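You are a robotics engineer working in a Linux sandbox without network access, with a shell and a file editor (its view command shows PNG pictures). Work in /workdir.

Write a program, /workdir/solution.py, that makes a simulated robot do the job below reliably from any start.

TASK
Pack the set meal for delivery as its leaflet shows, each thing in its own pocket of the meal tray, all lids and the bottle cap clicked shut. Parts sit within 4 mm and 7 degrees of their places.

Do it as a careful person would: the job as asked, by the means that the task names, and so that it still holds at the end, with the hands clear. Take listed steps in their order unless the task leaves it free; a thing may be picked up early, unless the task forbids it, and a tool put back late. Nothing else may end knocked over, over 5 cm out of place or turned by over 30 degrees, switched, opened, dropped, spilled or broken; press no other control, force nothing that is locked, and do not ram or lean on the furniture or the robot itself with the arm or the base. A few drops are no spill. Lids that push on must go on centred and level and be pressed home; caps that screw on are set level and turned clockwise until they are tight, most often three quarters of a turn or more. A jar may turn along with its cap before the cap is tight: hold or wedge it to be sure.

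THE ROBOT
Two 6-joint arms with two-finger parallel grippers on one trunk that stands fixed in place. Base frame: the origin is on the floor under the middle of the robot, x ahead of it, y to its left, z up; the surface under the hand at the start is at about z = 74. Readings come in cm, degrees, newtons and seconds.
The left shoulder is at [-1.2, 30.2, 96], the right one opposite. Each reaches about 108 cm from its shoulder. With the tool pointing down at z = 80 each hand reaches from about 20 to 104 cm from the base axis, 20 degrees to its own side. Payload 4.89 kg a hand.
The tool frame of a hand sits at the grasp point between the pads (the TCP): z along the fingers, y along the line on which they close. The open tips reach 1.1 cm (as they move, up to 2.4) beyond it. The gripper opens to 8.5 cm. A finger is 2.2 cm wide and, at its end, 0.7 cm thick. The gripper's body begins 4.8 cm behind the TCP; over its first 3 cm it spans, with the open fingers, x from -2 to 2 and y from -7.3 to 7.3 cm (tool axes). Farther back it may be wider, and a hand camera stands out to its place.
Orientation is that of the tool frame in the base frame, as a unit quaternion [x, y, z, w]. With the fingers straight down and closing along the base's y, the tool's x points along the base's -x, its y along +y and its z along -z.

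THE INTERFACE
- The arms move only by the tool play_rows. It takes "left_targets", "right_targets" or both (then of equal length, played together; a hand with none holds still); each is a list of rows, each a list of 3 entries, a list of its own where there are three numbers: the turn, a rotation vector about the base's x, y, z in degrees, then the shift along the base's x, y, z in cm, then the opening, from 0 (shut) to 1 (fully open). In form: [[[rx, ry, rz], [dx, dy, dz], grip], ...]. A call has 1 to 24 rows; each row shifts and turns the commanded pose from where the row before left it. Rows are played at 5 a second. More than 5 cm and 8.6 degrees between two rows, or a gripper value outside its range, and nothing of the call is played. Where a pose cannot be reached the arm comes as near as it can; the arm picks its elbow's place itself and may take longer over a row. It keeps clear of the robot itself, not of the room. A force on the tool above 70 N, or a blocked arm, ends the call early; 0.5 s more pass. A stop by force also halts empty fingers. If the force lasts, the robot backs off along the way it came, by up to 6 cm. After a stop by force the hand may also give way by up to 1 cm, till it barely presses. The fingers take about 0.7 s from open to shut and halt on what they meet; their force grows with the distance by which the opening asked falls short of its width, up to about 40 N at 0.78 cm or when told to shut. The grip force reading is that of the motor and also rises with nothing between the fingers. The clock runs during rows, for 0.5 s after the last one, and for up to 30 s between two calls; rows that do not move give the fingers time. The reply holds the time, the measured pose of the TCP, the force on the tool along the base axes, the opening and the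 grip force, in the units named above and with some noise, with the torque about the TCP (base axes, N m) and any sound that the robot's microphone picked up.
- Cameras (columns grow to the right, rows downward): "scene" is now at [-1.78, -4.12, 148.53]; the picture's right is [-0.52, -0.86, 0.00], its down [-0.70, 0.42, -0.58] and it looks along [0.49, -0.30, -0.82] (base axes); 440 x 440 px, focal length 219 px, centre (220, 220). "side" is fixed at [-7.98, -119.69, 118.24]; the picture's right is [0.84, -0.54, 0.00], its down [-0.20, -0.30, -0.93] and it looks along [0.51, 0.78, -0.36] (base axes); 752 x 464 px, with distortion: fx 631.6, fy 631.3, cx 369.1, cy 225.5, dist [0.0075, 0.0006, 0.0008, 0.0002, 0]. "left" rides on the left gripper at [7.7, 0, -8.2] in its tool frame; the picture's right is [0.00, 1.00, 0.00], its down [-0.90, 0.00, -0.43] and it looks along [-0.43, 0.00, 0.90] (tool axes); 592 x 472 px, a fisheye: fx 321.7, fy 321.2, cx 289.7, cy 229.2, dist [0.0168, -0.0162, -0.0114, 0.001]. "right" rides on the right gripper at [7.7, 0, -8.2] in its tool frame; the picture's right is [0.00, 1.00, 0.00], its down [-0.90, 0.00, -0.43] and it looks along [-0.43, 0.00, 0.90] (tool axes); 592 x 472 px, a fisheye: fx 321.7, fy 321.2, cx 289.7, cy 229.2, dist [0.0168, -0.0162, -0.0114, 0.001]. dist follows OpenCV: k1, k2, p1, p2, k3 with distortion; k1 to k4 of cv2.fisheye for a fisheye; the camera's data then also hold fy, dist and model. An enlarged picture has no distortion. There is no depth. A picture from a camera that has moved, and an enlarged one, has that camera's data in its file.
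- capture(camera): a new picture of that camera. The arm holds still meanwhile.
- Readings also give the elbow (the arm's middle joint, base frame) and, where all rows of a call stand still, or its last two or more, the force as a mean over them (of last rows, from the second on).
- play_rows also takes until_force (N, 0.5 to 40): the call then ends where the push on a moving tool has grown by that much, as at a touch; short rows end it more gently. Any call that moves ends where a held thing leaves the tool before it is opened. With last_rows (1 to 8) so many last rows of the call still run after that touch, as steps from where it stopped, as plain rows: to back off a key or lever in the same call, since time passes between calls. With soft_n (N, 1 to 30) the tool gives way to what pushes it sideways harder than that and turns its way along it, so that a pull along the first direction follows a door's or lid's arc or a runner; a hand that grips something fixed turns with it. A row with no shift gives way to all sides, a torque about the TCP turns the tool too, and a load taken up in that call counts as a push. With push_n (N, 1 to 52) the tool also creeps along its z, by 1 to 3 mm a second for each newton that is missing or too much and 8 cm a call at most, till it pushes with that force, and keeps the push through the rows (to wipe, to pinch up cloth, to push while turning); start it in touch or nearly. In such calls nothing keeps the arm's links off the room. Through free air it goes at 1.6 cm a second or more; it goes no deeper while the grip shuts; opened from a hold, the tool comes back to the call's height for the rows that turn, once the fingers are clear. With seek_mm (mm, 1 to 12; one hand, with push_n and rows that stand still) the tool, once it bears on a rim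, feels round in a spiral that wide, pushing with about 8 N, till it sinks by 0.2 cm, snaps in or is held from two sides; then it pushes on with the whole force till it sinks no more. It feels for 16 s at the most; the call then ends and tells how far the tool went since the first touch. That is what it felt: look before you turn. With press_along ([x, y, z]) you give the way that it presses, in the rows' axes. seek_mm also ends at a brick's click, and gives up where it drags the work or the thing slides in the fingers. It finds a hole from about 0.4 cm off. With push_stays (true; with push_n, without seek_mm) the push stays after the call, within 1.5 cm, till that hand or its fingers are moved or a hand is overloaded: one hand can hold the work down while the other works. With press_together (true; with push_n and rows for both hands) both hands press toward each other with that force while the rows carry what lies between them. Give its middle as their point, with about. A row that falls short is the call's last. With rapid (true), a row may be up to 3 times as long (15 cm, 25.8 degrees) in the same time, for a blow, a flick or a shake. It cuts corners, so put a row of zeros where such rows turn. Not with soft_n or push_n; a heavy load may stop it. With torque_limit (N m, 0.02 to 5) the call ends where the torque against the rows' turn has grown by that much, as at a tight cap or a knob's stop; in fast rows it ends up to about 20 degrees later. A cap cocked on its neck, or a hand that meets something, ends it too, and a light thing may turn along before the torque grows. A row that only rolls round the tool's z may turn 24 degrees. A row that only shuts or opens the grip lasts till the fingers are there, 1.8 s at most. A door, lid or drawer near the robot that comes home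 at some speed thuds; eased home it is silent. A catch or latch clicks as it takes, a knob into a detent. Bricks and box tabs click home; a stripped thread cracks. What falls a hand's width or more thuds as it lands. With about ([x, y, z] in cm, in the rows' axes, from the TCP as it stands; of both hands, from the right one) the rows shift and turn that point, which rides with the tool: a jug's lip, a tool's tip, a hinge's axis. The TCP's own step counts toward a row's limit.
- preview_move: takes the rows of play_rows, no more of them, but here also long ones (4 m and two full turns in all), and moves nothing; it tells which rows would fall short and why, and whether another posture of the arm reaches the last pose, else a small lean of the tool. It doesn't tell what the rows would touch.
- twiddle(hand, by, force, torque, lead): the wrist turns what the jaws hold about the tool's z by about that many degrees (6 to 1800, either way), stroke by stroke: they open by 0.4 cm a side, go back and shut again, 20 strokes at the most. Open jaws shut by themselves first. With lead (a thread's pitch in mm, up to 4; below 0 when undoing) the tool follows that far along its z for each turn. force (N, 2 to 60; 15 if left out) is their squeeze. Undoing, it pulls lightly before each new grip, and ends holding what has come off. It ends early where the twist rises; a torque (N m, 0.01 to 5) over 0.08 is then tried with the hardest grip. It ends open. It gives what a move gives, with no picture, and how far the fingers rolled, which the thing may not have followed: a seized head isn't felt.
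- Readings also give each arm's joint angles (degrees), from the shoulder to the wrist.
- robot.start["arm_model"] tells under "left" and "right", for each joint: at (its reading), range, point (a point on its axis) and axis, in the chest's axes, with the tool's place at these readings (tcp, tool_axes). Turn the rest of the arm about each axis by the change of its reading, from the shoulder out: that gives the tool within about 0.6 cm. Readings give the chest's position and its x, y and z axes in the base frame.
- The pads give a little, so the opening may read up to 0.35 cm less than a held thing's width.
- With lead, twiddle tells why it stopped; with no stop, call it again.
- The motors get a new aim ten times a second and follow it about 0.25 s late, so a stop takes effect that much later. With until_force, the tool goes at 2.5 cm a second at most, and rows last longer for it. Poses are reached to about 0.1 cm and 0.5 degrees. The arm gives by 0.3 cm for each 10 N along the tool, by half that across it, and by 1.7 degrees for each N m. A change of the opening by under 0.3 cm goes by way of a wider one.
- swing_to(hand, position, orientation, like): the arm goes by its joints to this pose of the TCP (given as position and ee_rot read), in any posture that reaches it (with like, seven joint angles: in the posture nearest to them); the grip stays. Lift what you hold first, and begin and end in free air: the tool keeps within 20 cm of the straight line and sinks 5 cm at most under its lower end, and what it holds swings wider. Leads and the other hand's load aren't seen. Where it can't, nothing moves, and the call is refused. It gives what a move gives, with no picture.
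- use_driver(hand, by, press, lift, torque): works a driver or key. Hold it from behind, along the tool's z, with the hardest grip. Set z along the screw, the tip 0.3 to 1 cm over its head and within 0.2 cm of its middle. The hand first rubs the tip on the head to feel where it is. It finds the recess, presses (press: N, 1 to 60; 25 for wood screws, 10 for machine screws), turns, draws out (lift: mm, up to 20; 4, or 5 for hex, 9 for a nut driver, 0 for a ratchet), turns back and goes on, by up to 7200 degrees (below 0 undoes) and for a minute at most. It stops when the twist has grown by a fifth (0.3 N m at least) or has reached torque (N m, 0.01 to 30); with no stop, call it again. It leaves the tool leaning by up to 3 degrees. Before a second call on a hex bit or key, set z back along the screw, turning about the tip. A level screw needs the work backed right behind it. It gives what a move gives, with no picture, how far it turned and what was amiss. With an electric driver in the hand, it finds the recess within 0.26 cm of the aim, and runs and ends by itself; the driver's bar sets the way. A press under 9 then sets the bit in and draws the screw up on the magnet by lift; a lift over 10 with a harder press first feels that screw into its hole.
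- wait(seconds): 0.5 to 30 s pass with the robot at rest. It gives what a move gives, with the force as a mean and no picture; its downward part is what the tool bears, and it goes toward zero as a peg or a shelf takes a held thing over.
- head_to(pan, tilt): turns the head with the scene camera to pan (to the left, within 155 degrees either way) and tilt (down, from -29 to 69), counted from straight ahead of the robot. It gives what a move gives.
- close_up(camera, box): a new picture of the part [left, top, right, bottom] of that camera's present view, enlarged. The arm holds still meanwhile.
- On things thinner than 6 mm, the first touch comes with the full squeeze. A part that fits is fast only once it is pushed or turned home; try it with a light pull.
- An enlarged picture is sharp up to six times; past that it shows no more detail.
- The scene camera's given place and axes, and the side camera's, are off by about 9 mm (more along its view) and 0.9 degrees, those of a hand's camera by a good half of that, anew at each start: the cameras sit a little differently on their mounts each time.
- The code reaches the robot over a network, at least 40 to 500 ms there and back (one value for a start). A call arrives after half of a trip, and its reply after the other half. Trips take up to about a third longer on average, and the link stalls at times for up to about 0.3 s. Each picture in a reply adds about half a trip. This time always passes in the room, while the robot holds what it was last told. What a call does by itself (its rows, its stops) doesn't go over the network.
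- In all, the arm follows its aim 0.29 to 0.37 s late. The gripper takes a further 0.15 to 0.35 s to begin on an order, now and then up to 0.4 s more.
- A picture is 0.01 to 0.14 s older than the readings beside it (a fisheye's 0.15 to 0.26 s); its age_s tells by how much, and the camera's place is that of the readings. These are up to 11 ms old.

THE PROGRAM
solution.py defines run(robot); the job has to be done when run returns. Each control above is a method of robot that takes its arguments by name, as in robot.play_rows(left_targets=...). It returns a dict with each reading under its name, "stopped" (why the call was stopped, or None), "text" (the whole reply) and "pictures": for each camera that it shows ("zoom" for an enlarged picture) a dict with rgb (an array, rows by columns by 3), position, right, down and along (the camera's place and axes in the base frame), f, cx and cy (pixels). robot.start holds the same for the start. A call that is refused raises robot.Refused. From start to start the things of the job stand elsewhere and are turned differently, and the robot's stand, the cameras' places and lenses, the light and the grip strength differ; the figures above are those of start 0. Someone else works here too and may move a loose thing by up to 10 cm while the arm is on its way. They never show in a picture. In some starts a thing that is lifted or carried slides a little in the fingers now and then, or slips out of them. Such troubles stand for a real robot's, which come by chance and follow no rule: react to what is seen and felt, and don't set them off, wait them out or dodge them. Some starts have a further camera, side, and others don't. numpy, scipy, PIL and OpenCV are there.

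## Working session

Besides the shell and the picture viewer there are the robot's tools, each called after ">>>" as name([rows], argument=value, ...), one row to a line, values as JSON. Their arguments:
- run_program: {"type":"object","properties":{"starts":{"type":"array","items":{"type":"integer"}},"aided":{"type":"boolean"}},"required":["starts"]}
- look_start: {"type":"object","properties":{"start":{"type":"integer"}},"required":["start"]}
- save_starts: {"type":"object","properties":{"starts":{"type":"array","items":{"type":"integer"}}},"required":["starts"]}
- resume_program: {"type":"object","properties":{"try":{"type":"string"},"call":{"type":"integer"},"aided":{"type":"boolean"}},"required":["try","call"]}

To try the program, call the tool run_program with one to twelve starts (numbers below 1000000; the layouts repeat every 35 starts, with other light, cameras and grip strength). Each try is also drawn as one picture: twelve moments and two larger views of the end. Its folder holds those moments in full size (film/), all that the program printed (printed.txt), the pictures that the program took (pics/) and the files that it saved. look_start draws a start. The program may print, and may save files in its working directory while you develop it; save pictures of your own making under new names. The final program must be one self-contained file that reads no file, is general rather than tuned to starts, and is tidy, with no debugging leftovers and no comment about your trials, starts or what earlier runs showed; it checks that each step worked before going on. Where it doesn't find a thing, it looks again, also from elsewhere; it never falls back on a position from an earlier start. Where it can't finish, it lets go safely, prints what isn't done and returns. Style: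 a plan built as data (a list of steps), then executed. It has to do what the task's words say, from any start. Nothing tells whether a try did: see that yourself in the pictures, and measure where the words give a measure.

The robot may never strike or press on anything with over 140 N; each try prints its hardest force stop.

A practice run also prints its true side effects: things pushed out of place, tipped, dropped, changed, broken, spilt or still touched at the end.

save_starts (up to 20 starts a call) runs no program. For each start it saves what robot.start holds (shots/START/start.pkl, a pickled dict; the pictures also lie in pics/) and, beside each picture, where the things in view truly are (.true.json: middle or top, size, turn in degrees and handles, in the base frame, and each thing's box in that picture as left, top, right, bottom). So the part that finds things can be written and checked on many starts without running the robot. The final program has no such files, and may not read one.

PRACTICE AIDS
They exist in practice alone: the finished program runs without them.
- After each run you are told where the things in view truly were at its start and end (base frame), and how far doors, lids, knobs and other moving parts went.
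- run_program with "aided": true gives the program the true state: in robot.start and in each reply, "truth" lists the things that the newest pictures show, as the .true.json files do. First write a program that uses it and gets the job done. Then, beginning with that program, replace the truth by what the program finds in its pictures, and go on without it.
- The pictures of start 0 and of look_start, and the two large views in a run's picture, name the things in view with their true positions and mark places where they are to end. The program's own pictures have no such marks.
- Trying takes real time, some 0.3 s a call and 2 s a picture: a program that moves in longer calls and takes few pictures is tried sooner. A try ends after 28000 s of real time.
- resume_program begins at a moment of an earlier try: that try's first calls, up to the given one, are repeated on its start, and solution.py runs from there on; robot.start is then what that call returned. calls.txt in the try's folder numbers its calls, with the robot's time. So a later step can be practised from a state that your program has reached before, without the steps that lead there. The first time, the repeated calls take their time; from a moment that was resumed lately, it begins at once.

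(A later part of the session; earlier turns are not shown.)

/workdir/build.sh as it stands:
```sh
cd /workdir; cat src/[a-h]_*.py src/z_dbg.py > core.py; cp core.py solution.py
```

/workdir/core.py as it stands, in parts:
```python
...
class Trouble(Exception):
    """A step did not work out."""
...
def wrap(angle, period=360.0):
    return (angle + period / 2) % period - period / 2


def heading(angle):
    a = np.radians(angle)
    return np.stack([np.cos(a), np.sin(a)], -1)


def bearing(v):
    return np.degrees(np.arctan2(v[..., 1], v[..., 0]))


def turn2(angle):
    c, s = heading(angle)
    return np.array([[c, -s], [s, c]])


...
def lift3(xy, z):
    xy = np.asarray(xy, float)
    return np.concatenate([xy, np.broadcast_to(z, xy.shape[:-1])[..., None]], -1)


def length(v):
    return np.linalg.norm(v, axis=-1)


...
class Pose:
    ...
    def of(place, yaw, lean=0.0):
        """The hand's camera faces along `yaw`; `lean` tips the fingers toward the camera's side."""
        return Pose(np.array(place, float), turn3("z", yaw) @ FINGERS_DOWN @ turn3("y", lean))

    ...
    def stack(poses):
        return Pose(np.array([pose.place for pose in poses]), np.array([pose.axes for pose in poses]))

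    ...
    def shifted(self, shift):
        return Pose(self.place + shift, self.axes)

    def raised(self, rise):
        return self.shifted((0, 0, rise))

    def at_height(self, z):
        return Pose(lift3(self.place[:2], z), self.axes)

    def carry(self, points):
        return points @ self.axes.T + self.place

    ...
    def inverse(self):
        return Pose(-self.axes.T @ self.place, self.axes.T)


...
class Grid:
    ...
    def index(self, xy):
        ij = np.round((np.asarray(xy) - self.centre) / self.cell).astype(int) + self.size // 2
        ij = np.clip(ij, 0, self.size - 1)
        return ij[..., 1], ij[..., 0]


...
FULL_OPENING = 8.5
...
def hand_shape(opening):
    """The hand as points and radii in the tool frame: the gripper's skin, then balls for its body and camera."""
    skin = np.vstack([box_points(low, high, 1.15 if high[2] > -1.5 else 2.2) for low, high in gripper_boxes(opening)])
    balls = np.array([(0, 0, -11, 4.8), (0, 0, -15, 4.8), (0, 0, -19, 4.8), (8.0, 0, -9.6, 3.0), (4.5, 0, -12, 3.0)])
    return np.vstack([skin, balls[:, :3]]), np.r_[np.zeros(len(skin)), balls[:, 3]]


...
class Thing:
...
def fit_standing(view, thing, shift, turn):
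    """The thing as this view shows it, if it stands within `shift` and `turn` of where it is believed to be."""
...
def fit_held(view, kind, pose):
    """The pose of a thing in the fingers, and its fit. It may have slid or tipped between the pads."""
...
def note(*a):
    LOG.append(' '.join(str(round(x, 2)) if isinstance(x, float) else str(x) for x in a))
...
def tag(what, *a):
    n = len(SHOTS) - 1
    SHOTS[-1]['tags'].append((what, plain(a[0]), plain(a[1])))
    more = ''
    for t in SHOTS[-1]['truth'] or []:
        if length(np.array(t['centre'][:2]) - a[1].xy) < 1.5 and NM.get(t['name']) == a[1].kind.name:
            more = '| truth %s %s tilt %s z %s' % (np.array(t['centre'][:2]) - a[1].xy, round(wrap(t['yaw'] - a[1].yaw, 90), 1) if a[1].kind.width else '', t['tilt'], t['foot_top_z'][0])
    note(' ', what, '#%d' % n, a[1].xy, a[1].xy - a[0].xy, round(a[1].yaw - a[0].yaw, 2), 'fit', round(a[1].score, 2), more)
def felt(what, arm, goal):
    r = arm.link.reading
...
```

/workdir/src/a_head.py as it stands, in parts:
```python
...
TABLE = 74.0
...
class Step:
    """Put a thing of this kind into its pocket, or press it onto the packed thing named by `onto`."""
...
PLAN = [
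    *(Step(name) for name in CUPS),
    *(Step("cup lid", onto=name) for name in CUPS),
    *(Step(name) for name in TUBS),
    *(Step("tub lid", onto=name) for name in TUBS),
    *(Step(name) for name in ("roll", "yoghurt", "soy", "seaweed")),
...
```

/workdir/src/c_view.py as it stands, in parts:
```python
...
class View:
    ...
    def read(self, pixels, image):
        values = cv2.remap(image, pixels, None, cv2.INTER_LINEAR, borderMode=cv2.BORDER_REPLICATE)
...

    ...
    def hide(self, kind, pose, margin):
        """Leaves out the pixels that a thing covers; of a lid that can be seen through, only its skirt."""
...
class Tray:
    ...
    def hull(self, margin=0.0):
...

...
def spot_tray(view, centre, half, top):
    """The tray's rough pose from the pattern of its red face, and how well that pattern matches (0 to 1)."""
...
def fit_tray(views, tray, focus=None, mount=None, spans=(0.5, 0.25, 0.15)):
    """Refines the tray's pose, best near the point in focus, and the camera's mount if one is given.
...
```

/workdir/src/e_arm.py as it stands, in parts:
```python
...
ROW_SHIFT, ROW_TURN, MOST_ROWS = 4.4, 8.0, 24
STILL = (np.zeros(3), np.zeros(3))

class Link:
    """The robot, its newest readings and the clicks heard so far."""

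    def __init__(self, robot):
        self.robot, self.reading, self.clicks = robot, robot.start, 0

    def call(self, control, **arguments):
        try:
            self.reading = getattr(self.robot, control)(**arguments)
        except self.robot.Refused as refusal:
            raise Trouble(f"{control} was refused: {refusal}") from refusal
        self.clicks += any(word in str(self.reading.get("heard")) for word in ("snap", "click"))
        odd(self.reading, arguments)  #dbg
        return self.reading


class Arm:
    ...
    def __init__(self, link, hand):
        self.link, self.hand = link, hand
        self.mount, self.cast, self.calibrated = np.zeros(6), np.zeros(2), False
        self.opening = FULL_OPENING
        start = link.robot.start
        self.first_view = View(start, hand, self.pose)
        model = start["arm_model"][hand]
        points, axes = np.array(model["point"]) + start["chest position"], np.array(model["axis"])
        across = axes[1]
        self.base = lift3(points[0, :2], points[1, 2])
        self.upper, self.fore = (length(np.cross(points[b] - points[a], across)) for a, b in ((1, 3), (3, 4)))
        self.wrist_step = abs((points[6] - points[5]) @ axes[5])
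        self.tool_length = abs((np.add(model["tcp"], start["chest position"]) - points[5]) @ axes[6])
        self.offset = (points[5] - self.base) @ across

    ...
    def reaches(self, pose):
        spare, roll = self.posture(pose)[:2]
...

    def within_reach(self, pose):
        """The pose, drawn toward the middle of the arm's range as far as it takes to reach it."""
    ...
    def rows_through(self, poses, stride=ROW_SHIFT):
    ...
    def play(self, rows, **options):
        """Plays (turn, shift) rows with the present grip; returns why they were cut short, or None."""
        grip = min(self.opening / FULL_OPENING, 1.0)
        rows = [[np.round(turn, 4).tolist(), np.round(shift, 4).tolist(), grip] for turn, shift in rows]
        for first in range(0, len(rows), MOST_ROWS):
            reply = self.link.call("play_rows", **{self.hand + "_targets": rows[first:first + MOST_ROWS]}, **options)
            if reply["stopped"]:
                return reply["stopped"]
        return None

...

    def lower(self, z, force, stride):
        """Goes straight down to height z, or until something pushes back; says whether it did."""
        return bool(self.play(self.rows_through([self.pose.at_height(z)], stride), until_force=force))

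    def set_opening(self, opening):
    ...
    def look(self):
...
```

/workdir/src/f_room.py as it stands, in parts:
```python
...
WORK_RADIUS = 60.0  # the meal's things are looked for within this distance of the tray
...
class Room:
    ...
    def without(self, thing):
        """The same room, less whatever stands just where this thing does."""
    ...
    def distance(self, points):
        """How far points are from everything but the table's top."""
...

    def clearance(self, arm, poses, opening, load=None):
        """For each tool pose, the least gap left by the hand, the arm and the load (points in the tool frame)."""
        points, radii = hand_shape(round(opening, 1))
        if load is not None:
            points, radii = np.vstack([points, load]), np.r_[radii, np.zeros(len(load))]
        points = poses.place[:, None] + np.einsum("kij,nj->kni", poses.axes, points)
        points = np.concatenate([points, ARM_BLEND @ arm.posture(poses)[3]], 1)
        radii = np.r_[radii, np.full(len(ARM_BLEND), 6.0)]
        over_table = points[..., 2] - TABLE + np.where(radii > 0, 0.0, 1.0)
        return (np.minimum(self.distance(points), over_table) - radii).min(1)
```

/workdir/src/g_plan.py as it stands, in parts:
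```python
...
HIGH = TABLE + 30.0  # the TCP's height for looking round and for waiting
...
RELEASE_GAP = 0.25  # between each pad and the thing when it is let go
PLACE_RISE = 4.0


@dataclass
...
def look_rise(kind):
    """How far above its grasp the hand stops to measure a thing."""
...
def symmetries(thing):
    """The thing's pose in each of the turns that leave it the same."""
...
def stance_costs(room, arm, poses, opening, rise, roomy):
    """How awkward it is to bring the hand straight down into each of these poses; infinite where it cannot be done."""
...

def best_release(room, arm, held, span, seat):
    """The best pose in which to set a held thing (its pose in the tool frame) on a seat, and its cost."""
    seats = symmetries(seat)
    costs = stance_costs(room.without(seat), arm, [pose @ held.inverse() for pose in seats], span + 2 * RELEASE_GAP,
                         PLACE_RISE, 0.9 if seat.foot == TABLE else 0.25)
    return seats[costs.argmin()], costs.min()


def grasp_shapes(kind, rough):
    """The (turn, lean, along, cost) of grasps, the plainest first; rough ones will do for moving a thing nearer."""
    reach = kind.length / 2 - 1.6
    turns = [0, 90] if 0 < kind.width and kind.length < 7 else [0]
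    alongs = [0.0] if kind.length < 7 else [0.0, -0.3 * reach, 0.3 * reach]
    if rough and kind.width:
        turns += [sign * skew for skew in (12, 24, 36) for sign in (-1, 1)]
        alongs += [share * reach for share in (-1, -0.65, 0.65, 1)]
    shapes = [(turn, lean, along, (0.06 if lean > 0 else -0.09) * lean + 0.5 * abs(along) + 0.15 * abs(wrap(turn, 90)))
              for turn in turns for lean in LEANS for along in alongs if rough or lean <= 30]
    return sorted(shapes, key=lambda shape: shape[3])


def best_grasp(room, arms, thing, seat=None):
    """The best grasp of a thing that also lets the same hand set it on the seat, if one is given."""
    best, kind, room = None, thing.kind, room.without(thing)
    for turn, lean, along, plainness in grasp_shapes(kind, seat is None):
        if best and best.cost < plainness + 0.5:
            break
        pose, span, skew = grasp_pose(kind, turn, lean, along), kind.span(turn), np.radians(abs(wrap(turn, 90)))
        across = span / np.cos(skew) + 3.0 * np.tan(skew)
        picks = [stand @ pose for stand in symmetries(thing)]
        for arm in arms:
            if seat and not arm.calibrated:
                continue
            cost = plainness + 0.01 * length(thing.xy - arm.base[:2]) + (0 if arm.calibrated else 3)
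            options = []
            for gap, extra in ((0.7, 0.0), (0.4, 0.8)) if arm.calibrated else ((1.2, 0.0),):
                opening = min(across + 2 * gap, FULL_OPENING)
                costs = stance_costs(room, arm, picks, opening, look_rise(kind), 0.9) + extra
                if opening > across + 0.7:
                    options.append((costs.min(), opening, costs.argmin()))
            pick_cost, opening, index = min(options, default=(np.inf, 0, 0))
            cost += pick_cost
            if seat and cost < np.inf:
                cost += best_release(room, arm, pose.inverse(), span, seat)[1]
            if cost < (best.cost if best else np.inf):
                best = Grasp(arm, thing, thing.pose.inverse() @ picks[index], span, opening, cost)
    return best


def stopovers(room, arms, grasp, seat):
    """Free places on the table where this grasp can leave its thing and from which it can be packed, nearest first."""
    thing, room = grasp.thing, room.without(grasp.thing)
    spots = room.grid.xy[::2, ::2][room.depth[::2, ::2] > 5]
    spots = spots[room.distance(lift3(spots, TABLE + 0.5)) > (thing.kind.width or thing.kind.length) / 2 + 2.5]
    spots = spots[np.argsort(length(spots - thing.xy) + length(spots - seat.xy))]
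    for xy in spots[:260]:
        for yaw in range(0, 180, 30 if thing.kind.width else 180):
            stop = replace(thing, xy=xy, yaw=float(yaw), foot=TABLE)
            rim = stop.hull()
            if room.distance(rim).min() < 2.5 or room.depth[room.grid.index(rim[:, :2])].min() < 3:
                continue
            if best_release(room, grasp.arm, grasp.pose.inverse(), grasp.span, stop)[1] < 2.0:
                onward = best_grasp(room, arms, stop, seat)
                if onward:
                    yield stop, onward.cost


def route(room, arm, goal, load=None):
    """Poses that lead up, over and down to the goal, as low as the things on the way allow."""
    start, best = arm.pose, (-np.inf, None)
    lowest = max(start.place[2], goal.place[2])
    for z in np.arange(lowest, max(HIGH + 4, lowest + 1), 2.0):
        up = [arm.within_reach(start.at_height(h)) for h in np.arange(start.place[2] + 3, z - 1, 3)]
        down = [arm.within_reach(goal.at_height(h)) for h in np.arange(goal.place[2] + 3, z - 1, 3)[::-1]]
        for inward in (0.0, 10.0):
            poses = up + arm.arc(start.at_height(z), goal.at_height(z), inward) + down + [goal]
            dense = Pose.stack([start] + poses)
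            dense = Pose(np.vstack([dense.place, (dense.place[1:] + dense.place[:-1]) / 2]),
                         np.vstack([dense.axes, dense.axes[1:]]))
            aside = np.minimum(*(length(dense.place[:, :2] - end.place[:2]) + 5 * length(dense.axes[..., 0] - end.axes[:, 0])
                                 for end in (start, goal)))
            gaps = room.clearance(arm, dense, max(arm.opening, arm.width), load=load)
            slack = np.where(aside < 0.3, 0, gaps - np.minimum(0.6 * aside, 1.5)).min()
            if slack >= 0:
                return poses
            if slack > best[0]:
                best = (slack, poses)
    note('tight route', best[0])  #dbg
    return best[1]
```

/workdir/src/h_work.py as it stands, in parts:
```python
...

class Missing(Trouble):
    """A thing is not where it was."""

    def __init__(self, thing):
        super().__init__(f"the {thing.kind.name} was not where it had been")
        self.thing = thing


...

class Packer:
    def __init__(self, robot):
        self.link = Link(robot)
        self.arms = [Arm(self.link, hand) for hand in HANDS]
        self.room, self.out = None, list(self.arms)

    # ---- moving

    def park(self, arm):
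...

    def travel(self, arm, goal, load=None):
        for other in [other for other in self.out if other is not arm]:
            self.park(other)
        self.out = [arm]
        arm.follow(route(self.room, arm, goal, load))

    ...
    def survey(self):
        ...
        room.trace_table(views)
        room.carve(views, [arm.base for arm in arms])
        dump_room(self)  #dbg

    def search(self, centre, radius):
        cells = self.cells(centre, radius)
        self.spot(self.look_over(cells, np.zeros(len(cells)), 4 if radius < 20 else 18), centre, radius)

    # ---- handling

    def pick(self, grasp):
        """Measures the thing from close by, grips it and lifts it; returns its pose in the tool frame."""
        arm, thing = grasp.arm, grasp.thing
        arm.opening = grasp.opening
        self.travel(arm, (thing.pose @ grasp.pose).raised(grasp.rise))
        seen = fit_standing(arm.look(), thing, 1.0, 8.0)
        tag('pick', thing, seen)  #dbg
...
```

```bash
cd /workdir && python - <<'E'
p='src/e_arm.py'
s=open(p).read()
s=s.replace('''class Link:''','''class Slipped(Trouble):
    """A thing has left the fingers."""


@dataclass
class Load:
    """A thing in the hand: its pose in the tool frame, and its width between the pads."""
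    kind: Kind
    pose: Pose
    span: float


class Link:''')
s=s.replace('''        self.opening = FULL_OPENING
        start''','''        self.opening, self.load = FULL_OPENING, None
        start''')
a=s.index('''            if reply["stopped"]:'''); b=s.index("    def lower(")
s=s[:a]+'''            if self.load and self.width < self.load.span - 0.6:
                name, self.load = self.load.kind.name, None
                raise Slipped(f"the {name} slipped out of the fingers")
            if reply["stopped"]:
                return reply["stopped"]
        return None

    def follow(self, poses, stride=ROW_SHIFT, rest=1):
        """Moves through free air and comes to rest."""
        stopped = self.play(self.rows_through(poses, stride) + [STILL] * rest)
        if stopped or length(self.pose.place - poses[-1].place) > 1.5:
            raise Trouble(f"the {self.hand} arm did not get through ({stopped})")

    def settle(self, goal, tolerance):
        """Moves straight to a pose nearby, and again until the joints' coarse steps leave it within the tolerance."""
        for _ in range(5):
            pose = self.pose
            turned = np.abs(Rotation.from_matrix(goal.axes @ pose.axes.T).as_rotvec(degrees=True)).max() > 0.32
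            if not turned and (np.abs(goal.place - pose.place) < (tolerance, tolerance, 0.11)).all():
                return
            self.follow([goal if turned else Pose(goal.place, pose.axes)], 2.0, 0)

'''+s[b:]
open(p,'w').write(s)

p='src/f_room.py'
s=open(p).read()
s=s.replace('''    def clearance(self, arm, poses, opening, load=None):
        """For each tool pose, the least gap left by the hand, the arm and the load (points in the tool frame)."""
        points, radii = hand_shape(round(opening, 1))
        if load is not None:
            points, radii = np.vstack([points, load]), np.r_[radii, np.zeros(len(load))]
''','''    def clearance(self, arm, poses, opening, load=None):
        """For each tool pose, the least gap left by the hand, the arm and the load."""
        points, radii = hand_shape(round(opening, 1))
        if load:
            corners = load.pose.carry(load.kind.corners())
            points, radii = np.vstack([points, corners]), np.r_[radii, np.zeros(len(corners))]
''')
open(p,'w').write(s)

p='src/g_plan.py'
s=open(p).read()
s=s.replace('''PLACE_RISE = 4.0
''','''PLACE_RISE = 4.0
CRUISE = TABLE + 8.3  # on long ways the hand and its load stay above the tallest loose thing
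''')
a=s.index("def best_release"); b=s.index("def grasp_shapes")
s=s[:a]+'''def best_release(room, arm, load, seat):
    """The best pose in which to set a load on a seat, and its cost."""
    seats, tool = symmetries(seat), load.pose.inverse()
    costs = stance_costs(room.without(seat), arm, [pose @ tool for pose in seats], load.span + 2 * RELEASE_GAP,
                         PLACE_RISE, 0.9 if seat.foot == TABLE else 0.25)
    return seats[costs.argmin()], costs.min()


'''+s[b:]
s=s.replace("cost += best_release(room, arm, pose.inverse(), span, seat)[1]","cost += best_release(room, arm, Load(kind, pose.inverse(), span), seat)[1]")
a=s.index("def stopovers"); b=s.index("    for z in np.arange(lowest")
s=s[:a]+'''def stopovers(room, arm, load, origin, seat):
    """Free places on the table where the arm can leave its load, those on the way from origin to seat first."""
    kind = load.kind
    spots = room.grid.xy[::2, ::2][room.depth[::2, ::2] > 5]
    spots = spots[room.distance(lift3(spots, TABLE + 0.5)) > (kind.width or kind.length) / 2 + 2.5]
    for xy in spots[np.argsort(length(spots - origin) + length(spots - seat.xy))][:260]:
        for yaw in range(0, 180, 30 if kind.width else 180):
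            stop = Thing(kind, xy, float(yaw), TABLE)
            rim = stop.hull()
            free = room.distance(rim).min() > 2.5 and room.depth[room.grid.index(rim[:, :2])].min() > 3
            if free and best_release(room, arm, load, stop)[1] < 2.0:
                yield stop


def route(room, arm, goal):
    """Poses that lead up, over and down to the goal, as low as the things on the way allow."""
    start, best, load = arm.pose, (-np.inf, None), arm.load
    lowest = max(start.place[2], goal.place[2])
    if length(goal.place[:2] - start.place[:2]) > 10:
        lowest = max(lowest, CRUISE + (length(load.pose.place) if load else 2.0))
'''+s[b:]
s=s.replace("max(arm.opening, arm.width), load=load)","max(arm.opening, arm.width), load)")
open(p,'w').write(s)

p='src/h_work.py'
s=open(p).read()
s=s.replace('''    def travel(self, arm, goal, load=None):''','''    def travel(self, arm, goal):''')
s=s.replace('''arm.follow(route(self.room, arm, goal, load))''','''arm.follow(route(self.room, arm, goal), rest=2)''')
a=s.index("    # ---- handling")
s=s[:a]+'''    def track_tray(self, arm, view, focus):
        """Measures the tray anew; says whether it was about where it had been, and looks for it if not."""
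        room = self.room
        for thing in room.packed + room.loose:
            view.hide(thing.kind, thing.pose, 0.05)
        tray, _, share, count = fit_tray([view], room.tray, focus)
        note('  tray', tray.xy - room.tray.xy, round(tray.yaw - room.tray.yaw, 2), round(share, 2), count)  #dbg
        if share > 0.4 and count > 25:
            room.tray = tray
            return True
        for turn in (0, 70, -70):
            yaw = bearing(room.tray.xy - arm.base[:2]) + turn
            self.travel(arm, arm.within_reach(Pose.of(lift3(room.tray.xy + 2 * heading(yaw), HIGH), yaw)))
            view = arm.look()
            rough, score = spot_tray(view, room.tray.xy, 14, room.tray.top)
            tray, _, share, count = fit_tray([view], rough, spans=(1.2, 0.8, 0.5, 0.25, 0.15))
            note('!! tray sought', tray.xy - room.tray.xy, round(tray.yaw - room.tray.yaw, 2), score, round(share, 2), count)  #dbg
            if share > 0.25 and count > 80:
                room.tray = tray
                return False
        raise Trouble("the tray was not found again")

    # ---- handling

    def pick(self, grasp):
        """Measures the thing from close by, grips it and lifts it."""
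        arm, thing = grasp.arm, grasp.thing
        arm.opening = grasp.opening
        self.travel(arm, (thing.pose @ grasp.pose).raised(grasp.rise))
        seen = fit_standing(arm.look(), thing, 1.0, 8.0)
        tag('pick', thing, seen)  #dbg
        if seen.score < LEAST_FIT:
            raise Missing(thing)
        thing.xy, thing.yaw = seen.xy, seen.yaw
        goal = thing.pose @ grasp.pose
        arm.settle(goal.at_height(arm.pose.place[2]), 0.15)
        if not arm.lower(goal.place[2] + 0.05, 6.0, 0.5):
            arm.settle(goal, 0.15)
            arm.set_opening(0.0)
            note('  gripped', arm.width, grasp.span, arm.force, (goal.inverse() @ arm.pose).place)  #dbg
            if abs(arm.width - grasp.span) < 0.45:
                arm.load = Load(thing.kind, between_pads(arm.pose, thing), arm.width)
                self.room.loose.remove(thing)
                arm.follow([arm.pose.raised(2.0)], 1.0, 0)
                return
            arm.set_opening(grasp.opening)
        arm.follow([goal.raised(grasp.rise)])
        raise Missing(thing)

    def lookout(self, arm, goal):
        """A pose over the goal from which the camera sees the seat, past the load or through it."""
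        kind = arm.load.kind
        wide = kind.width or kind.length
        for rise in np.arange(1.5 if kind.see_through else 3.0, 12, 1.5):
            if kind.see_through:
                shifts = [(0.0, 0.0)]
            elif kind.width:
                shifts = [(0.0, side * (1.3 * wide + 0.6)) for side in (1, -1)]
            else:
                shifts = [(max(wide + 0.3 - rise * np.tan(np.radians(36 - goal.lean)), 0.0), 0.0)]
            poses = [goal.shifted(lift3(turn2(goal.yaw) @ shift, kind.sink + rise)) for shift in shifts]
            for pose in sorted(poses, key=lambda pose: length(pose.place[:2] - self.room.tray.xy)):
                if arm.reaches(pose) and self.room.clearance(arm, Pose.stack([pose]), arm.width, arm.load)[0] > 0.8:
                    return pose
        return arm.within_reach(goal.raised(kind.sink + 5.0))

    def aim(self, arm, step, nudge):
        """Measures the load and its seat in one picture; returns the tool's pose that seats it, or None to look anew."""
        room, load = self.room, arm.load
        seat = room.seat(step)
        stand, cost = best_release(room, arm, load, seat)
        if cost == np.inf:
            raise Trouble(f"the {step.kind} cannot be put in place as it is held")
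        self.travel(arm, self.lookout(arm, stand @ load.pose.inverse()))
        view, expected = arm.look(), arm.pose @ load.pose
        pose, score = fit_held(view, load.kind, expected)
        if score < LEAST_FIT:
            raise Trouble(f"the {step.kind} does not sit properly in the fingers")
        load.pose = arm.pose.inverse() @ pose
        view.hide(load.kind, pose, 0.1)
        below = step.onto and fit_standing(view, room.seat(Step(step.onto)), 0.6, 3.0)
        if step.onto: tag('below', room.seat(Step(step.onto)), below)  #dbg
        slid = length(pose.carry(load.kind.corners()) - expected.carry(load.kind.corners())).max() > 0.8
        if not self.track_tray(arm, view, seat.xy) or slid:
            return None
        target = below if below and below.score > LEAST_FIT else room.seat(step)
        target = replace(seat, xy=target.xy + turn2(target.yaw) @ nudge,
                         yaw=target.yaw + bearing(stand.axes[:2, 0]) - seat.yaw)
        return target.pose @ load.pose.inverse()

    def insert(self, arm, step, goal):
        """Lowers the load into its seat and presses a lid till it clicks; says whether it went home, else backs off."""
        kind, floor, clicks = arm.load.kind, goal.place[2], self.link.clicks

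        def short():
            return arm.pose.place[2] - floor

        def home():
            return self.link.clicks > clicks if step.onto else short() < 0.25

        hover = goal.raised(kind.sink + 0.3)
        arm.follow([goal.at_height(arm.pose.place[2]), hover], 2.0, 0)
        arm.settle(hover, 0.05)
        felt('hover', arm, goal)  #dbg
        arm.lower(floor - 0.5, min(12.0, 65 / kind.length), 0.25)
        felt('lowered', arm, goal)  #dbg
        if short() > kind.sink - 0.3 and kind.length < 7:
            arm.play([STILL] * 2, push_n=15.0, seek_mm=3.0, press_along=[0, 0, -1])
            felt('sought', arm, goal)  #dbg
        if short() < kind.sink - 0.3:
            for force in (20.0, 32.0) if step.onto else (10.0,):
                if not home():
                    arm.lower(floor - 0.3 - 0.03 * force, force, 0.2)
                    felt('pressed', arm, goal)  #dbg
            if home() or abs(short()) < 0.2:
                return True
        arm.follow([arm.pose.at_height(floor + kind.sink + 1.0)], 1.0, 0)
        return False

    def release(self, arm, opening):
        rise, arm.load = look_rise(arm.load.kind), None
        arm.set_opening(opening)
        arm.follow([arm.within_reach(arm.pose.raised(rise))], 1.5, 2)

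    def place(self, arm, step):
        for nudge in NUDGES:
            goal = self.aim(arm, step, nudge)
            if goal and self.insert(arm, step, goal):
                break
        else:
            raise Trouble(f"the {step.kind} would not go home")
        self.release(arm, arm.load.span + 2 * RELEASE_GAP)
        seat = self.room.seat(step)
        seen = fit_standing(arm.look(), seat, 0.8, 6.0)
        tag('placed', seat, seen)  #dbg
        if seen.score < LEAST_FIT:
            raise Missing(seat)
        self.room.done.append(step)

    def set_down(self, arm, stops):
        """Leaves the load on the table, at the first of these places."""
        load, stop = arm.load, next(stops, None)
        if not stop:
            raise Trouble(f"there is no free place for the {load.kind.name}")
        goal = best_release(self.room, arm, load, stop)[0] @ load.pose.inverse()
        note('  set down at', stop.xy, stop.yaw)  #dbg
        self.travel(arm, goal.raised(2.5))
        arm.lower(goal.place[2] - 1.0, 4.0, 0.25)
        self.room.loose.append(stop)
        self.release(arm, min(load.span + 1.4, FULL_OPENING))

    def attempt(self, step):
        """Packs the step's thing or, if no single grasp will do for that, moves it to a better place."""
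        room, seat = self.room, self.room.seat(step)
        things = [thing for thing in room.loose if thing.kind is seat.kind]
        direct = [grasp for grasp in (best_grasp(room, self.arms, thing, seat) for thing in things) if grasp]
        grasps = direct or [grasp for grasp in (best_grasp(room, self.arms, thing) for thing in things) if grasp]
        if not grasps:
            raise Trouble(f"the {step.kind} is out of reach" if things else f"the {step.kind} is not in sight")
        grasp = min(grasps, key=lambda grasp: grasp.cost + 0.3 * (grasp.arm not in self.out))
        arm = grasp.arm
        note('==', step, 'RELAY' * (not direct), arm.hand, 'lean %.0f' % grasp.pose.lean, 'turn %.0f' % grasp.pose.yaw, grasp.pose.place, 'cost %.2f' % grasp.cost, 't', self.link.reading['time_s'])  #dbg
        self.pick(grasp)
        stops = stopovers(room, arm, arm.load, grasp.thing.xy, seat)
        try:
            if direct:
                self.place(arm, step)
            else:
                self.set_down(arm, (stop for stop in stops if best_grasp(room, self.arms, stop, seat)))
        finally:
            if arm.load:
                self.set_down(arm, stopovers(room, arm, arm.load, grasp.thing.xy, seat))

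    def carry_out(self, step):
        room = self.room
        for _ in range(6):
            try:
                if all(thing.kind.name != step.kind for thing in room.loose):
                    self.search(room.tray.xy, WORK_RADIUS)
                self.attempt(step)
            except Missing as trouble:
                note('!!', trouble)  #dbg
                room.loose = [thing for thing in room.loose if thing is not trouble.thing]
                self.search(trouble.thing.xy, 14.0)
            except Slipped as trouble:
                note('!!', trouble, self.out[0].pose.place)  #dbg
                self.search(self.out[0].pose.place[:2], 14.0)
            except Trouble as trouble:
                note('!!', trouble)  #dbg
            if step in room.done:
                return
        raise Trouble(f"{step} failed")


def run(robot):
    packer = Packer(robot)
    packer.survey()
    for step in PLAN:
        packer.carry_out(step)
    for arm in list(packer.out):
        packer.park(arm)
'''
s=s.replace('''class Missing(Trouble):''','''LEAST_FIT = 0.22
# Offsets along and across a seat, for one try after another.
NUDGES = ((0, 0), (0, 0), (0, 0.07), (0, -0.07), (0.1, 0), (-0.1, 0), (0, 0))


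class Missing(Trouble):''',1)
s=s.replace('''class Packer:''','''def between_pads(tool, thing):
    """The thing's pose in the tool frame once the pads have centred and squared it."""
    across = tool.axes[:2, 1]
    squared = replace(thing, xy=thing.xy - across * ((thing.xy - tool.place[:2]) @ across),
                      yaw=thing.yaw + wrap(tool.yaw - thing.yaw, 90))
    return tool.inverse() @ squared.pose


class Packer:''',1)
open(p,'w').write(s)
E
sh build.sh; python -c "import core"; grep -n "best_release\|stopovers\|route(" t_plan.py t_far.py | head
```

```text
t_plan.py:16:            g=min(G,key=lambda g:g.cost); st=next(stopovers(R,A,g,seat),None)
```

```bash
cd /workdir; ls; wc -l src/*.py; ls runs
```

```text
__pycache__
build.sh
core.py
dev.py
lg.sh
mont.py
old
pics
rings.pkl
runs
sh.py
shots
solution.py
src
start0
t1.py
t2.py
t3.py
t4.py
t5.py
t6.py
t_col.py
t_crop.py
t_far.py
t_feat.py
t_find.py
t_fit.py
t_hull.py
t_mos.py
t_plan.py
t_ring.py
truth.py
xlib.py
  174 src/a_head.py
  169 src/b_geom.py
  264 src/c_view.py
  236 src/d_find.py
  165 src/e_arm.py
   95 src/f_room.py
  144 src/g_plan.py
  357 src/h_work.py
   54 src/z_dbg.py
 1658 total
003_start1
004_start1
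005_start1
006_start1
007_start3
008_start10
008_start16
008_start3
009_start0
009_start17
010_start11
010_start13
010_start15
010_start19
010_start4
010_start45
010_start6
010_start9
011_start1
011_start13
012_start1
012_start13
013_start1
```

```bash
cd /workdir; cat src/a_head.py src/b_geom.py
```

```text
"""Pack the set meal into its tray, in the order that the leaflet shows.

Lengths are in cm, angles in degrees, forces in N, all in the robot's base frame.
"""
from copy import copy
from dataclasses import dataclass, replace
from functools import cache

import cv2
import numpy as np
from scipy import ndimage
from scipy.optimize import least_squares
from scipy.spatial.transform import Rotation

HANDS = ("left", "right")
TABLE = 74.0

# The tray in its own frame: x to the right and y away from someone who reads its lettering.
TRAY_SIZE = (30.0, 25.3)
TRAY_TOP = 1.6
TRAY_CORNER = 0.9
POCKET_FLOOR = 0.4


@dataclass(frozen=True)
class Pocket:
    x: float
    y: float
    length: float
    width: float = 0.0  # 0 for a round pocket
    turn: float = 0.0


POCKETS = {
    "kimchi": Pocket(-10.8, 8.95, 4.86),
    "radish": Pocket(-3.6, 8.95, 4.86),
    "spinach": Pocket(3.6, 8.95, 4.86),
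    "beans": Pocket(10.8, 8.95, 4.86),
    "carrot": Pocket(11.6, 1.35, 4.86),
    "rice": Pocket(-9.0, 1.35, 9.88, 5.08),
    "omelette": Pocket(2.6, 1.35, 9.88, 5.08),
    "roll": Pocket(-7.2, -5.45, 13.48, 4.28),
    "yoghurt": Pocket(3.5, -5.45, 3.95),
    "soy": Pocket(8.2, -5.45, 2.55),
    "seaweed": Pocket(12.4, -6.05, 5.39, 2.45, 90.0),
    "cutlery": Pocket(-3.0, -10.45, 20.39, 2.68),
}


@dataclass(frozen=True)
class Colour:
    """Ranges of hue, saturation, lightness against the table's, and share of the table's own tint."""
    hue: tuple = None
    saturation: tuple = (-9, 9)
    light: tuple = (-9, 9)
    tint: tuple = (-9, 9)


@dataclass(frozen=True)
class Face:
    """A level section of a thing by which it is spotted."""
    z: float
    length: float
    width: float
    colour: Colour
    crisp: float = 0.5  # how much its outline counts against its colour
    apart: float = 1.0  # how surely that colour is absent round it


@dataclass(frozen=True)
class Ring:
    """A level edge by which a thing is measured; `side` says where it shows: "near", "far" or "all"."""
    z: float
    length: float
    width: float = 0.0
    corner: float = 0.0
    side: str = "all"
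    inside: int = 0  # 1 if it is lighter inside than outside, -1 if darker, 0 if either


@dataclass(frozen=True)
class Kind:
    name: str
    length: float
    width: float  # 0 for a round thing
    height: float
    hold: float  # height of the fingertips over its foot
    widest: tuple  # the heights between which the pads touch it
    faces: tuple
    rings: tuple
    count: int = 1
    sink: float = TRAY_TOP - POCKET_FLOOR  # how far it goes down into its pocket, or over what it closes
    see_through: bool = False

    def corners(self, margin=0.0):
        """Points round its foot and its top, in its own frame."""
        rim = outline(self.length + 2 * margin, self.width and self.width + 2 * margin, step=1.5)[0]
        return np.vstack([lift3(rim, 0.0), lift3(rim, self.height + margin)])

    def span(self, turn):
        """Its width between fingers that stand at this turn from its long axis."""
        return self.width if self.width and abs(wrap(turn, 180)) < 60 else self.length


def cup(name, colour):
    rings = (Ring(3.8, 5.17, inside=1), Ring(3.79, 4.855, inside=-1), Ring(3.25, 4.99, side="near", inside=1),
             Ring(0.15, 4.4, side="near"))
    return Kind(name, 5.1, 0, 3.8, 1.8, (3.0, 3.8), (Face(3.8, 4.9, 0, colour),), rings)


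def tub(name, colour):
    rings = (Ring(3.8, 10.08, 5.255, 0.6, inside=1), Ring(3.76, 9.79, 4.995, 0.5, inside=-1))
    return Kind(name, 10.0, 5.2, 3.8, 1.8, (3.0, 3.8), (Face(3.8, 10.0, 5.2, colour),), rings)


def lid(name, long, wide, count):
    def ring(z, less, side, inside):
        return Ring(z, long - less, wide and wide - less, 0.15, side, inside)

    smoky = Colour(tint=(-0.3, 0.9), saturation=(-1, 0.27), light=(-0.5, 0.45))
    rings = (ring(1.0, 0.02, "far", 0), ring(0.85, 0.14, "far", -1), ring(0.81, 0.0, "near", 1), ring(0.05, 0.06, "near", -1))
    return Kind(name, long, wide, 1.0, 0.15, (0.0, 1.0), (Face(1.0, long, wide, smoky, 0.8, 0.0),), rings, count, 0.8, True)


PALE = Colour(saturation=(-1, 0.13), light=(0.04, 9), tint=(-9, 0.5))
DARK = Colour(saturation=(-1, 0.3), light=(-9, -0.25), tint=(-9, 0.4))
TEAL = Colour((167, 205), (0.2, 9))
KINDS = {kind.name: kind for kind in (
    cup("kimchi", Colour((-39, -5), (0.25, 9))),
    cup("carrot", Colour((-73, -39), (0.25, 9))),
    cup("radish", Colour((-105, -73), (0.25, 9))),
    cup("spinach", Colour((-155, -107), (0.25, 9))),
    cup("beans", DARK),
    tub("rice", PALE),
    tub("omelette", Colour((-115, -55), (0.07, 0.45), (-0.05, 9))),
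    lid("cup lid", 5.7, 0, 5),
    lid("tub lid", 10.68, 5.88, 2),
    Kind("roll", 12.8, 4.0, 3.8, 1.5, (1.5, 2.6), (Face(2.8, 12.6, 3.8, PALE, 0.3, 0.7),),
         (Ring(2.9, 12.6, 3.84, 1.3, "far"), Ring(1.3, 12.7, 3.9, 1.3, "near"))),
    Kind("yoghurt", 3.8, 0, 7.5, 3.2, (3.2, 5.3), (Face(7.5, 2.4, 0, Colour((-170, -125), (0.45, 9))),),
         (Ring(7.5, 2.43), Ring(0.11, 3.79, side="near"))),
    Kind("soy", 2.4, 0, 5.0, 1.6, (1.6, 3.2),
         (Face(2.2, 2.5, 0, DARK, 0.2), Face(4.8, 1.2, 0, Colour(saturation=(-1, 0.2), light=(-0.05, 9), tint=(-9, 0.6)))),
         (Ring(5.0, 1.08, side="far"), Ring(4.17, 1.12, side="near", inside=1), Ring(3.3, 2.4, side="far"),
          Ring(0.3, 2.38, side="near"))),
    Kind("seaweed", 5.2, 2.2, 4.5, 2.0, (2.0, 4.2), (Face(4.4, 5.1, 2.1, TEAL, 0.6), Face(2.2, 5.2, 2.2, TEAL, 0.1)),
         (Ring(4.4, 5.0, 2.19, 0.3, "far"), Ring(0.04, 5.0, 2.15, 0.3, "near"))),
    Kind("cutlery", 20.0, 2.4, 2.2, 1.3, (1.3, 2.2), (Face(2.2, 20.0, 2.4, Colour((-92, -52), (0.13, 9))),),
         (Ring(2.15, 19.9, 2.35, 0.3),)),
    Kind("cap", 1.75, 0, 1.3, 0.2, (0.2, 1.3), (Face(1.2, 1.7, 0, Colour((-25, 20), (0.25, 9)), 0.35),),
         (Ring(1.3, 1.71, side="far"), Ring(1.3, 1.71, side="near", inside=1), Ring(0.0, 1.74, side="near")), sink=1.0),
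)}


@dataclass(frozen=True)
class Step:
    """Put a thing of this kind into its pocket, or press it onto the packed thing named by `onto`."""
    kind: str
    onto: str = ""

    def __str__(self):
        return f"{self.kind} onto {self.onto}" if self.onto else f"{self.kind} into its pocket"


CUPS, TUBS = ("kimchi", "radish", "spinach", "beans", "carrot"), ("rice", "omelette")
PLAN = [
    *(Step(name) for name in CUPS),
    *(Step("cup lid", onto=name) for name in CUPS),
    *(Step(name) for name in TUBS),
    *(Step("tub lid", onto=name) for name in TUBS),
    *(Step(name) for name in ("roll", "yoghurt", "soy", "seaweed")),
    Step("cap", onto="soy"),
    Step("cutlery"),
]


class Trouble(Exception):
    """A step did not work out."""


# ---------------------------------------------------------------- geometry

def wrap(angle, period=360.0):
    return (angle + period / 2) % period - period / 2


def heading(angle):
    a = np.radians(angle)
    return np.stack([np.cos(a), np.sin(a)], -1)


def bearing(v):
    return np.degrees(np.arctan2(v[..., 1], v[..., 0]))


def turn2(angle):
    c, s = heading(angle)
    return np.array([[c, -s], [s, c]])


def turn3(axis, angle):
    return Rotation.from_rotvec(np.eye(3)["xyz".index(axis)] * angle, degrees=True).as_matrix()


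def lift3(xy, z):
    xy = np.asarray(xy, float)
    return np.concatenate([xy, np.broadcast_to(z, xy.shape[:-1])[..., None]], -1)


def length(v):
    return np.linalg.norm(v, axis=-1)


def outline(long, wide, corner=0.0, step=0.25):
    """Points and outward normals round a circle (wide = 0) or along the straight sides of a box."""
    if not wide:
        normals = heading(np.linspace(0, 360, max(24, int(np.pi * long / step)), endpoint=False))
        return normals * long / 2, normals
    points, normals = [], []
    for normal, out, side in (((1, 0), long, wide), ((-1, 0), long, wide), ((0, 1), wide, long), ((0, -1), wide, long)):
        half = side / 2 - corner
        along = np.linspace(-half, half, max(7, int(2 * half / step)))
        points.append(np.multiply(normal, out / 2) + np.outer(along, (-normal[1], normal[0])))
        normals.append(np.tile(normal, (len(along), 1)))
    return np.vstack(points), np.vstack(normals).astype(float)


def outside(local, long, wide):
    """Signed distance of points from a circle (wide = 0) or a box about the origin."""
    if not wide:
        return length(local) - long / 2
    over = np.abs(local) - (long / 2, wide / 2)
    return length(np.maximum(over, 0)) + np.minimum(over.max(-1), 0)


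FINGERS_DOWN = np.diag([-1.0, 1.0, -1.0])


@dataclass
class Pose:
    place: np.ndarray
    axes: np.ndarray

    @staticmethod
    def of(place, yaw, lean=0.0):
        """The hand's camera faces along `yaw`; `lean` tips the fingers toward the camera's side."""
        return Pose(np.array(place, float), turn3("z", yaw) @ FINGERS_DOWN @ turn3("y", lean))

    @staticmethod
    def stack(poses):
        return Pose(np.array([pose.place for pose in poses]), np.array([pose.axes for pose in poses]))

    @property
    def yaw(self):
        return float(bearing(self.axes[:2, 1])) - 90.0

    @property
    def lean(self):
        return float(np.degrees(np.arctan2(self.axes[2, 0], -self.axes[2, 2])))

    def shifted(self, shift):
        return Pose(self.place + shift, self.axes)

    def raised(self, rise):
        return self.shifted((0, 0, rise))

    def at_height(self, z):
        return Pose(lift3(self.place[:2], z), self.axes)

    def carry(self, points):
        return points @ self.axes.T + self.place

    def __matmul__(self, other):
        return Pose(self.place + self.axes @ other.place, self.axes @ other.axes)

    def inverse(self):
        return Pose(-self.axes.T @ self.place, self.axes.T)


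@dataclass
class Grid:
    """A square raster over the table; rows run along y, columns along x."""
    centre: np.ndarray
    half: float
    cell: float

    def __post_init__(self):
        self.size = 2 * int(round(self.half / self.cell)) + 1
        axis = (np.arange(self.size) - self.size // 2) * self.cell
        self.xy = np.stack(np.meshgrid(axis, axis), -1) + self.centre
        axis = axis[0] + (4 * np.arange(-1, self.size // 4 + 2) + 1.5) * self.cell
        self.coarse = np.stack(np.meshgrid(axis, axis), -1) + self.centre

    def refine(self, values):
        """Spreads smooth values from the coarse points over all cells."""
        fine = cv2.resize(values.astype(np.float32), None, fx=4, fy=4, interpolation=cv2.INTER_LINEAR)
        return np.ascontiguousarray(fine[4:4 + self.size, 4:4 + self.size])

    def index(self, xy):
        ij = np.round((np.asarray(xy) - self.centre) / self.cell).astype(int) + self.size // 2
        ij = np.clip(ij, 0, self.size - 1)
        return ij[..., 1], ij[..., 0]


# ---------------------------------------------------------------- the gripper's shape

FULL_OPENING = 8.5


def tip_reach(opening):
    """How far the fingertips stand beyond the TCP."""
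    return float(np.interp(opening, [0, 2.1, 3.4, 4.7, 5.9, 7.2, 8.5], [2.42, 2.40, 2.33, 2.15, 1.91, 1.58, 1.08]))


def gripper_boxes(opening):
    """The fingers, their links and the palm as (low, high) corners in the tool frame."""
    tip, gap = tip_reach(opening), opening / 2
    boxes = [((-3.8, -4.3, -9.0), (3.8, 4.3, -7.0)), ((-2.0, -2.5, -7.0), (2.0, 2.5, -4.8))]
    for x, y0, y1, z0, z1 in ((1.1, gap, gap + 0.75, tip - 1.9, tip),
                              (1.1, gap, gap + 1.4, tip - 3.8, tip - 1.9),
                              (1.6, gap, gap + 2.4, tip - 5.0, tip - 3.8),
                              (2.0, 0.75 * gap, gap + 3.3, -7.8, tip - 5.0)):
        boxes += [((-x, y0, z0), (x, y1, z1)), ((-x, -y1, z0), (x, -y0, z1))]
    return np.array(boxes)


def box_points(low, high, step):
    """Points spread over the surface of a box."""
    axes = [np.linspace(a, b, int(np.ceil((b - a) / step)) + 1) for a, b in zip(low, high)]
    points = np.stack(np.meshgrid(*axes), -1).reshape(-1, 3)
    return points[(np.isclose(points, low) | np.isclose(points, high)).any(1)]


@cache
def hand_shape(opening):
    """The hand as points and radii in the tool frame: the gripper's skin, then balls for its body and camera."""
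    skin = np.vstack([box_points(low, high, 1.15 if high[2] > -1.5 else 2.2) for low, high in gripper_boxes(opening)])
    balls = np.array([(0, 0, -11, 4.8), (0, 0, -15, 4.8), (0, 0, -19, 4.8), (8.0, 0, -9.6, 3.0), (4.5, 0, -12, 3.0)])
    return np.vstack([skin, balls[:, :3]]), np.r_[np.zeros(len(skin)), balls[:, 3]]


# Weights that spread balls along the arm, from the elbow over the wrist's joints.
ARM_BLEND = np.vstack([np.linspace(np.eye(4)[k], np.eye(4)[k + 1], count + 1)[1:] for k, count in enumerate((8, 3, 2))])
```

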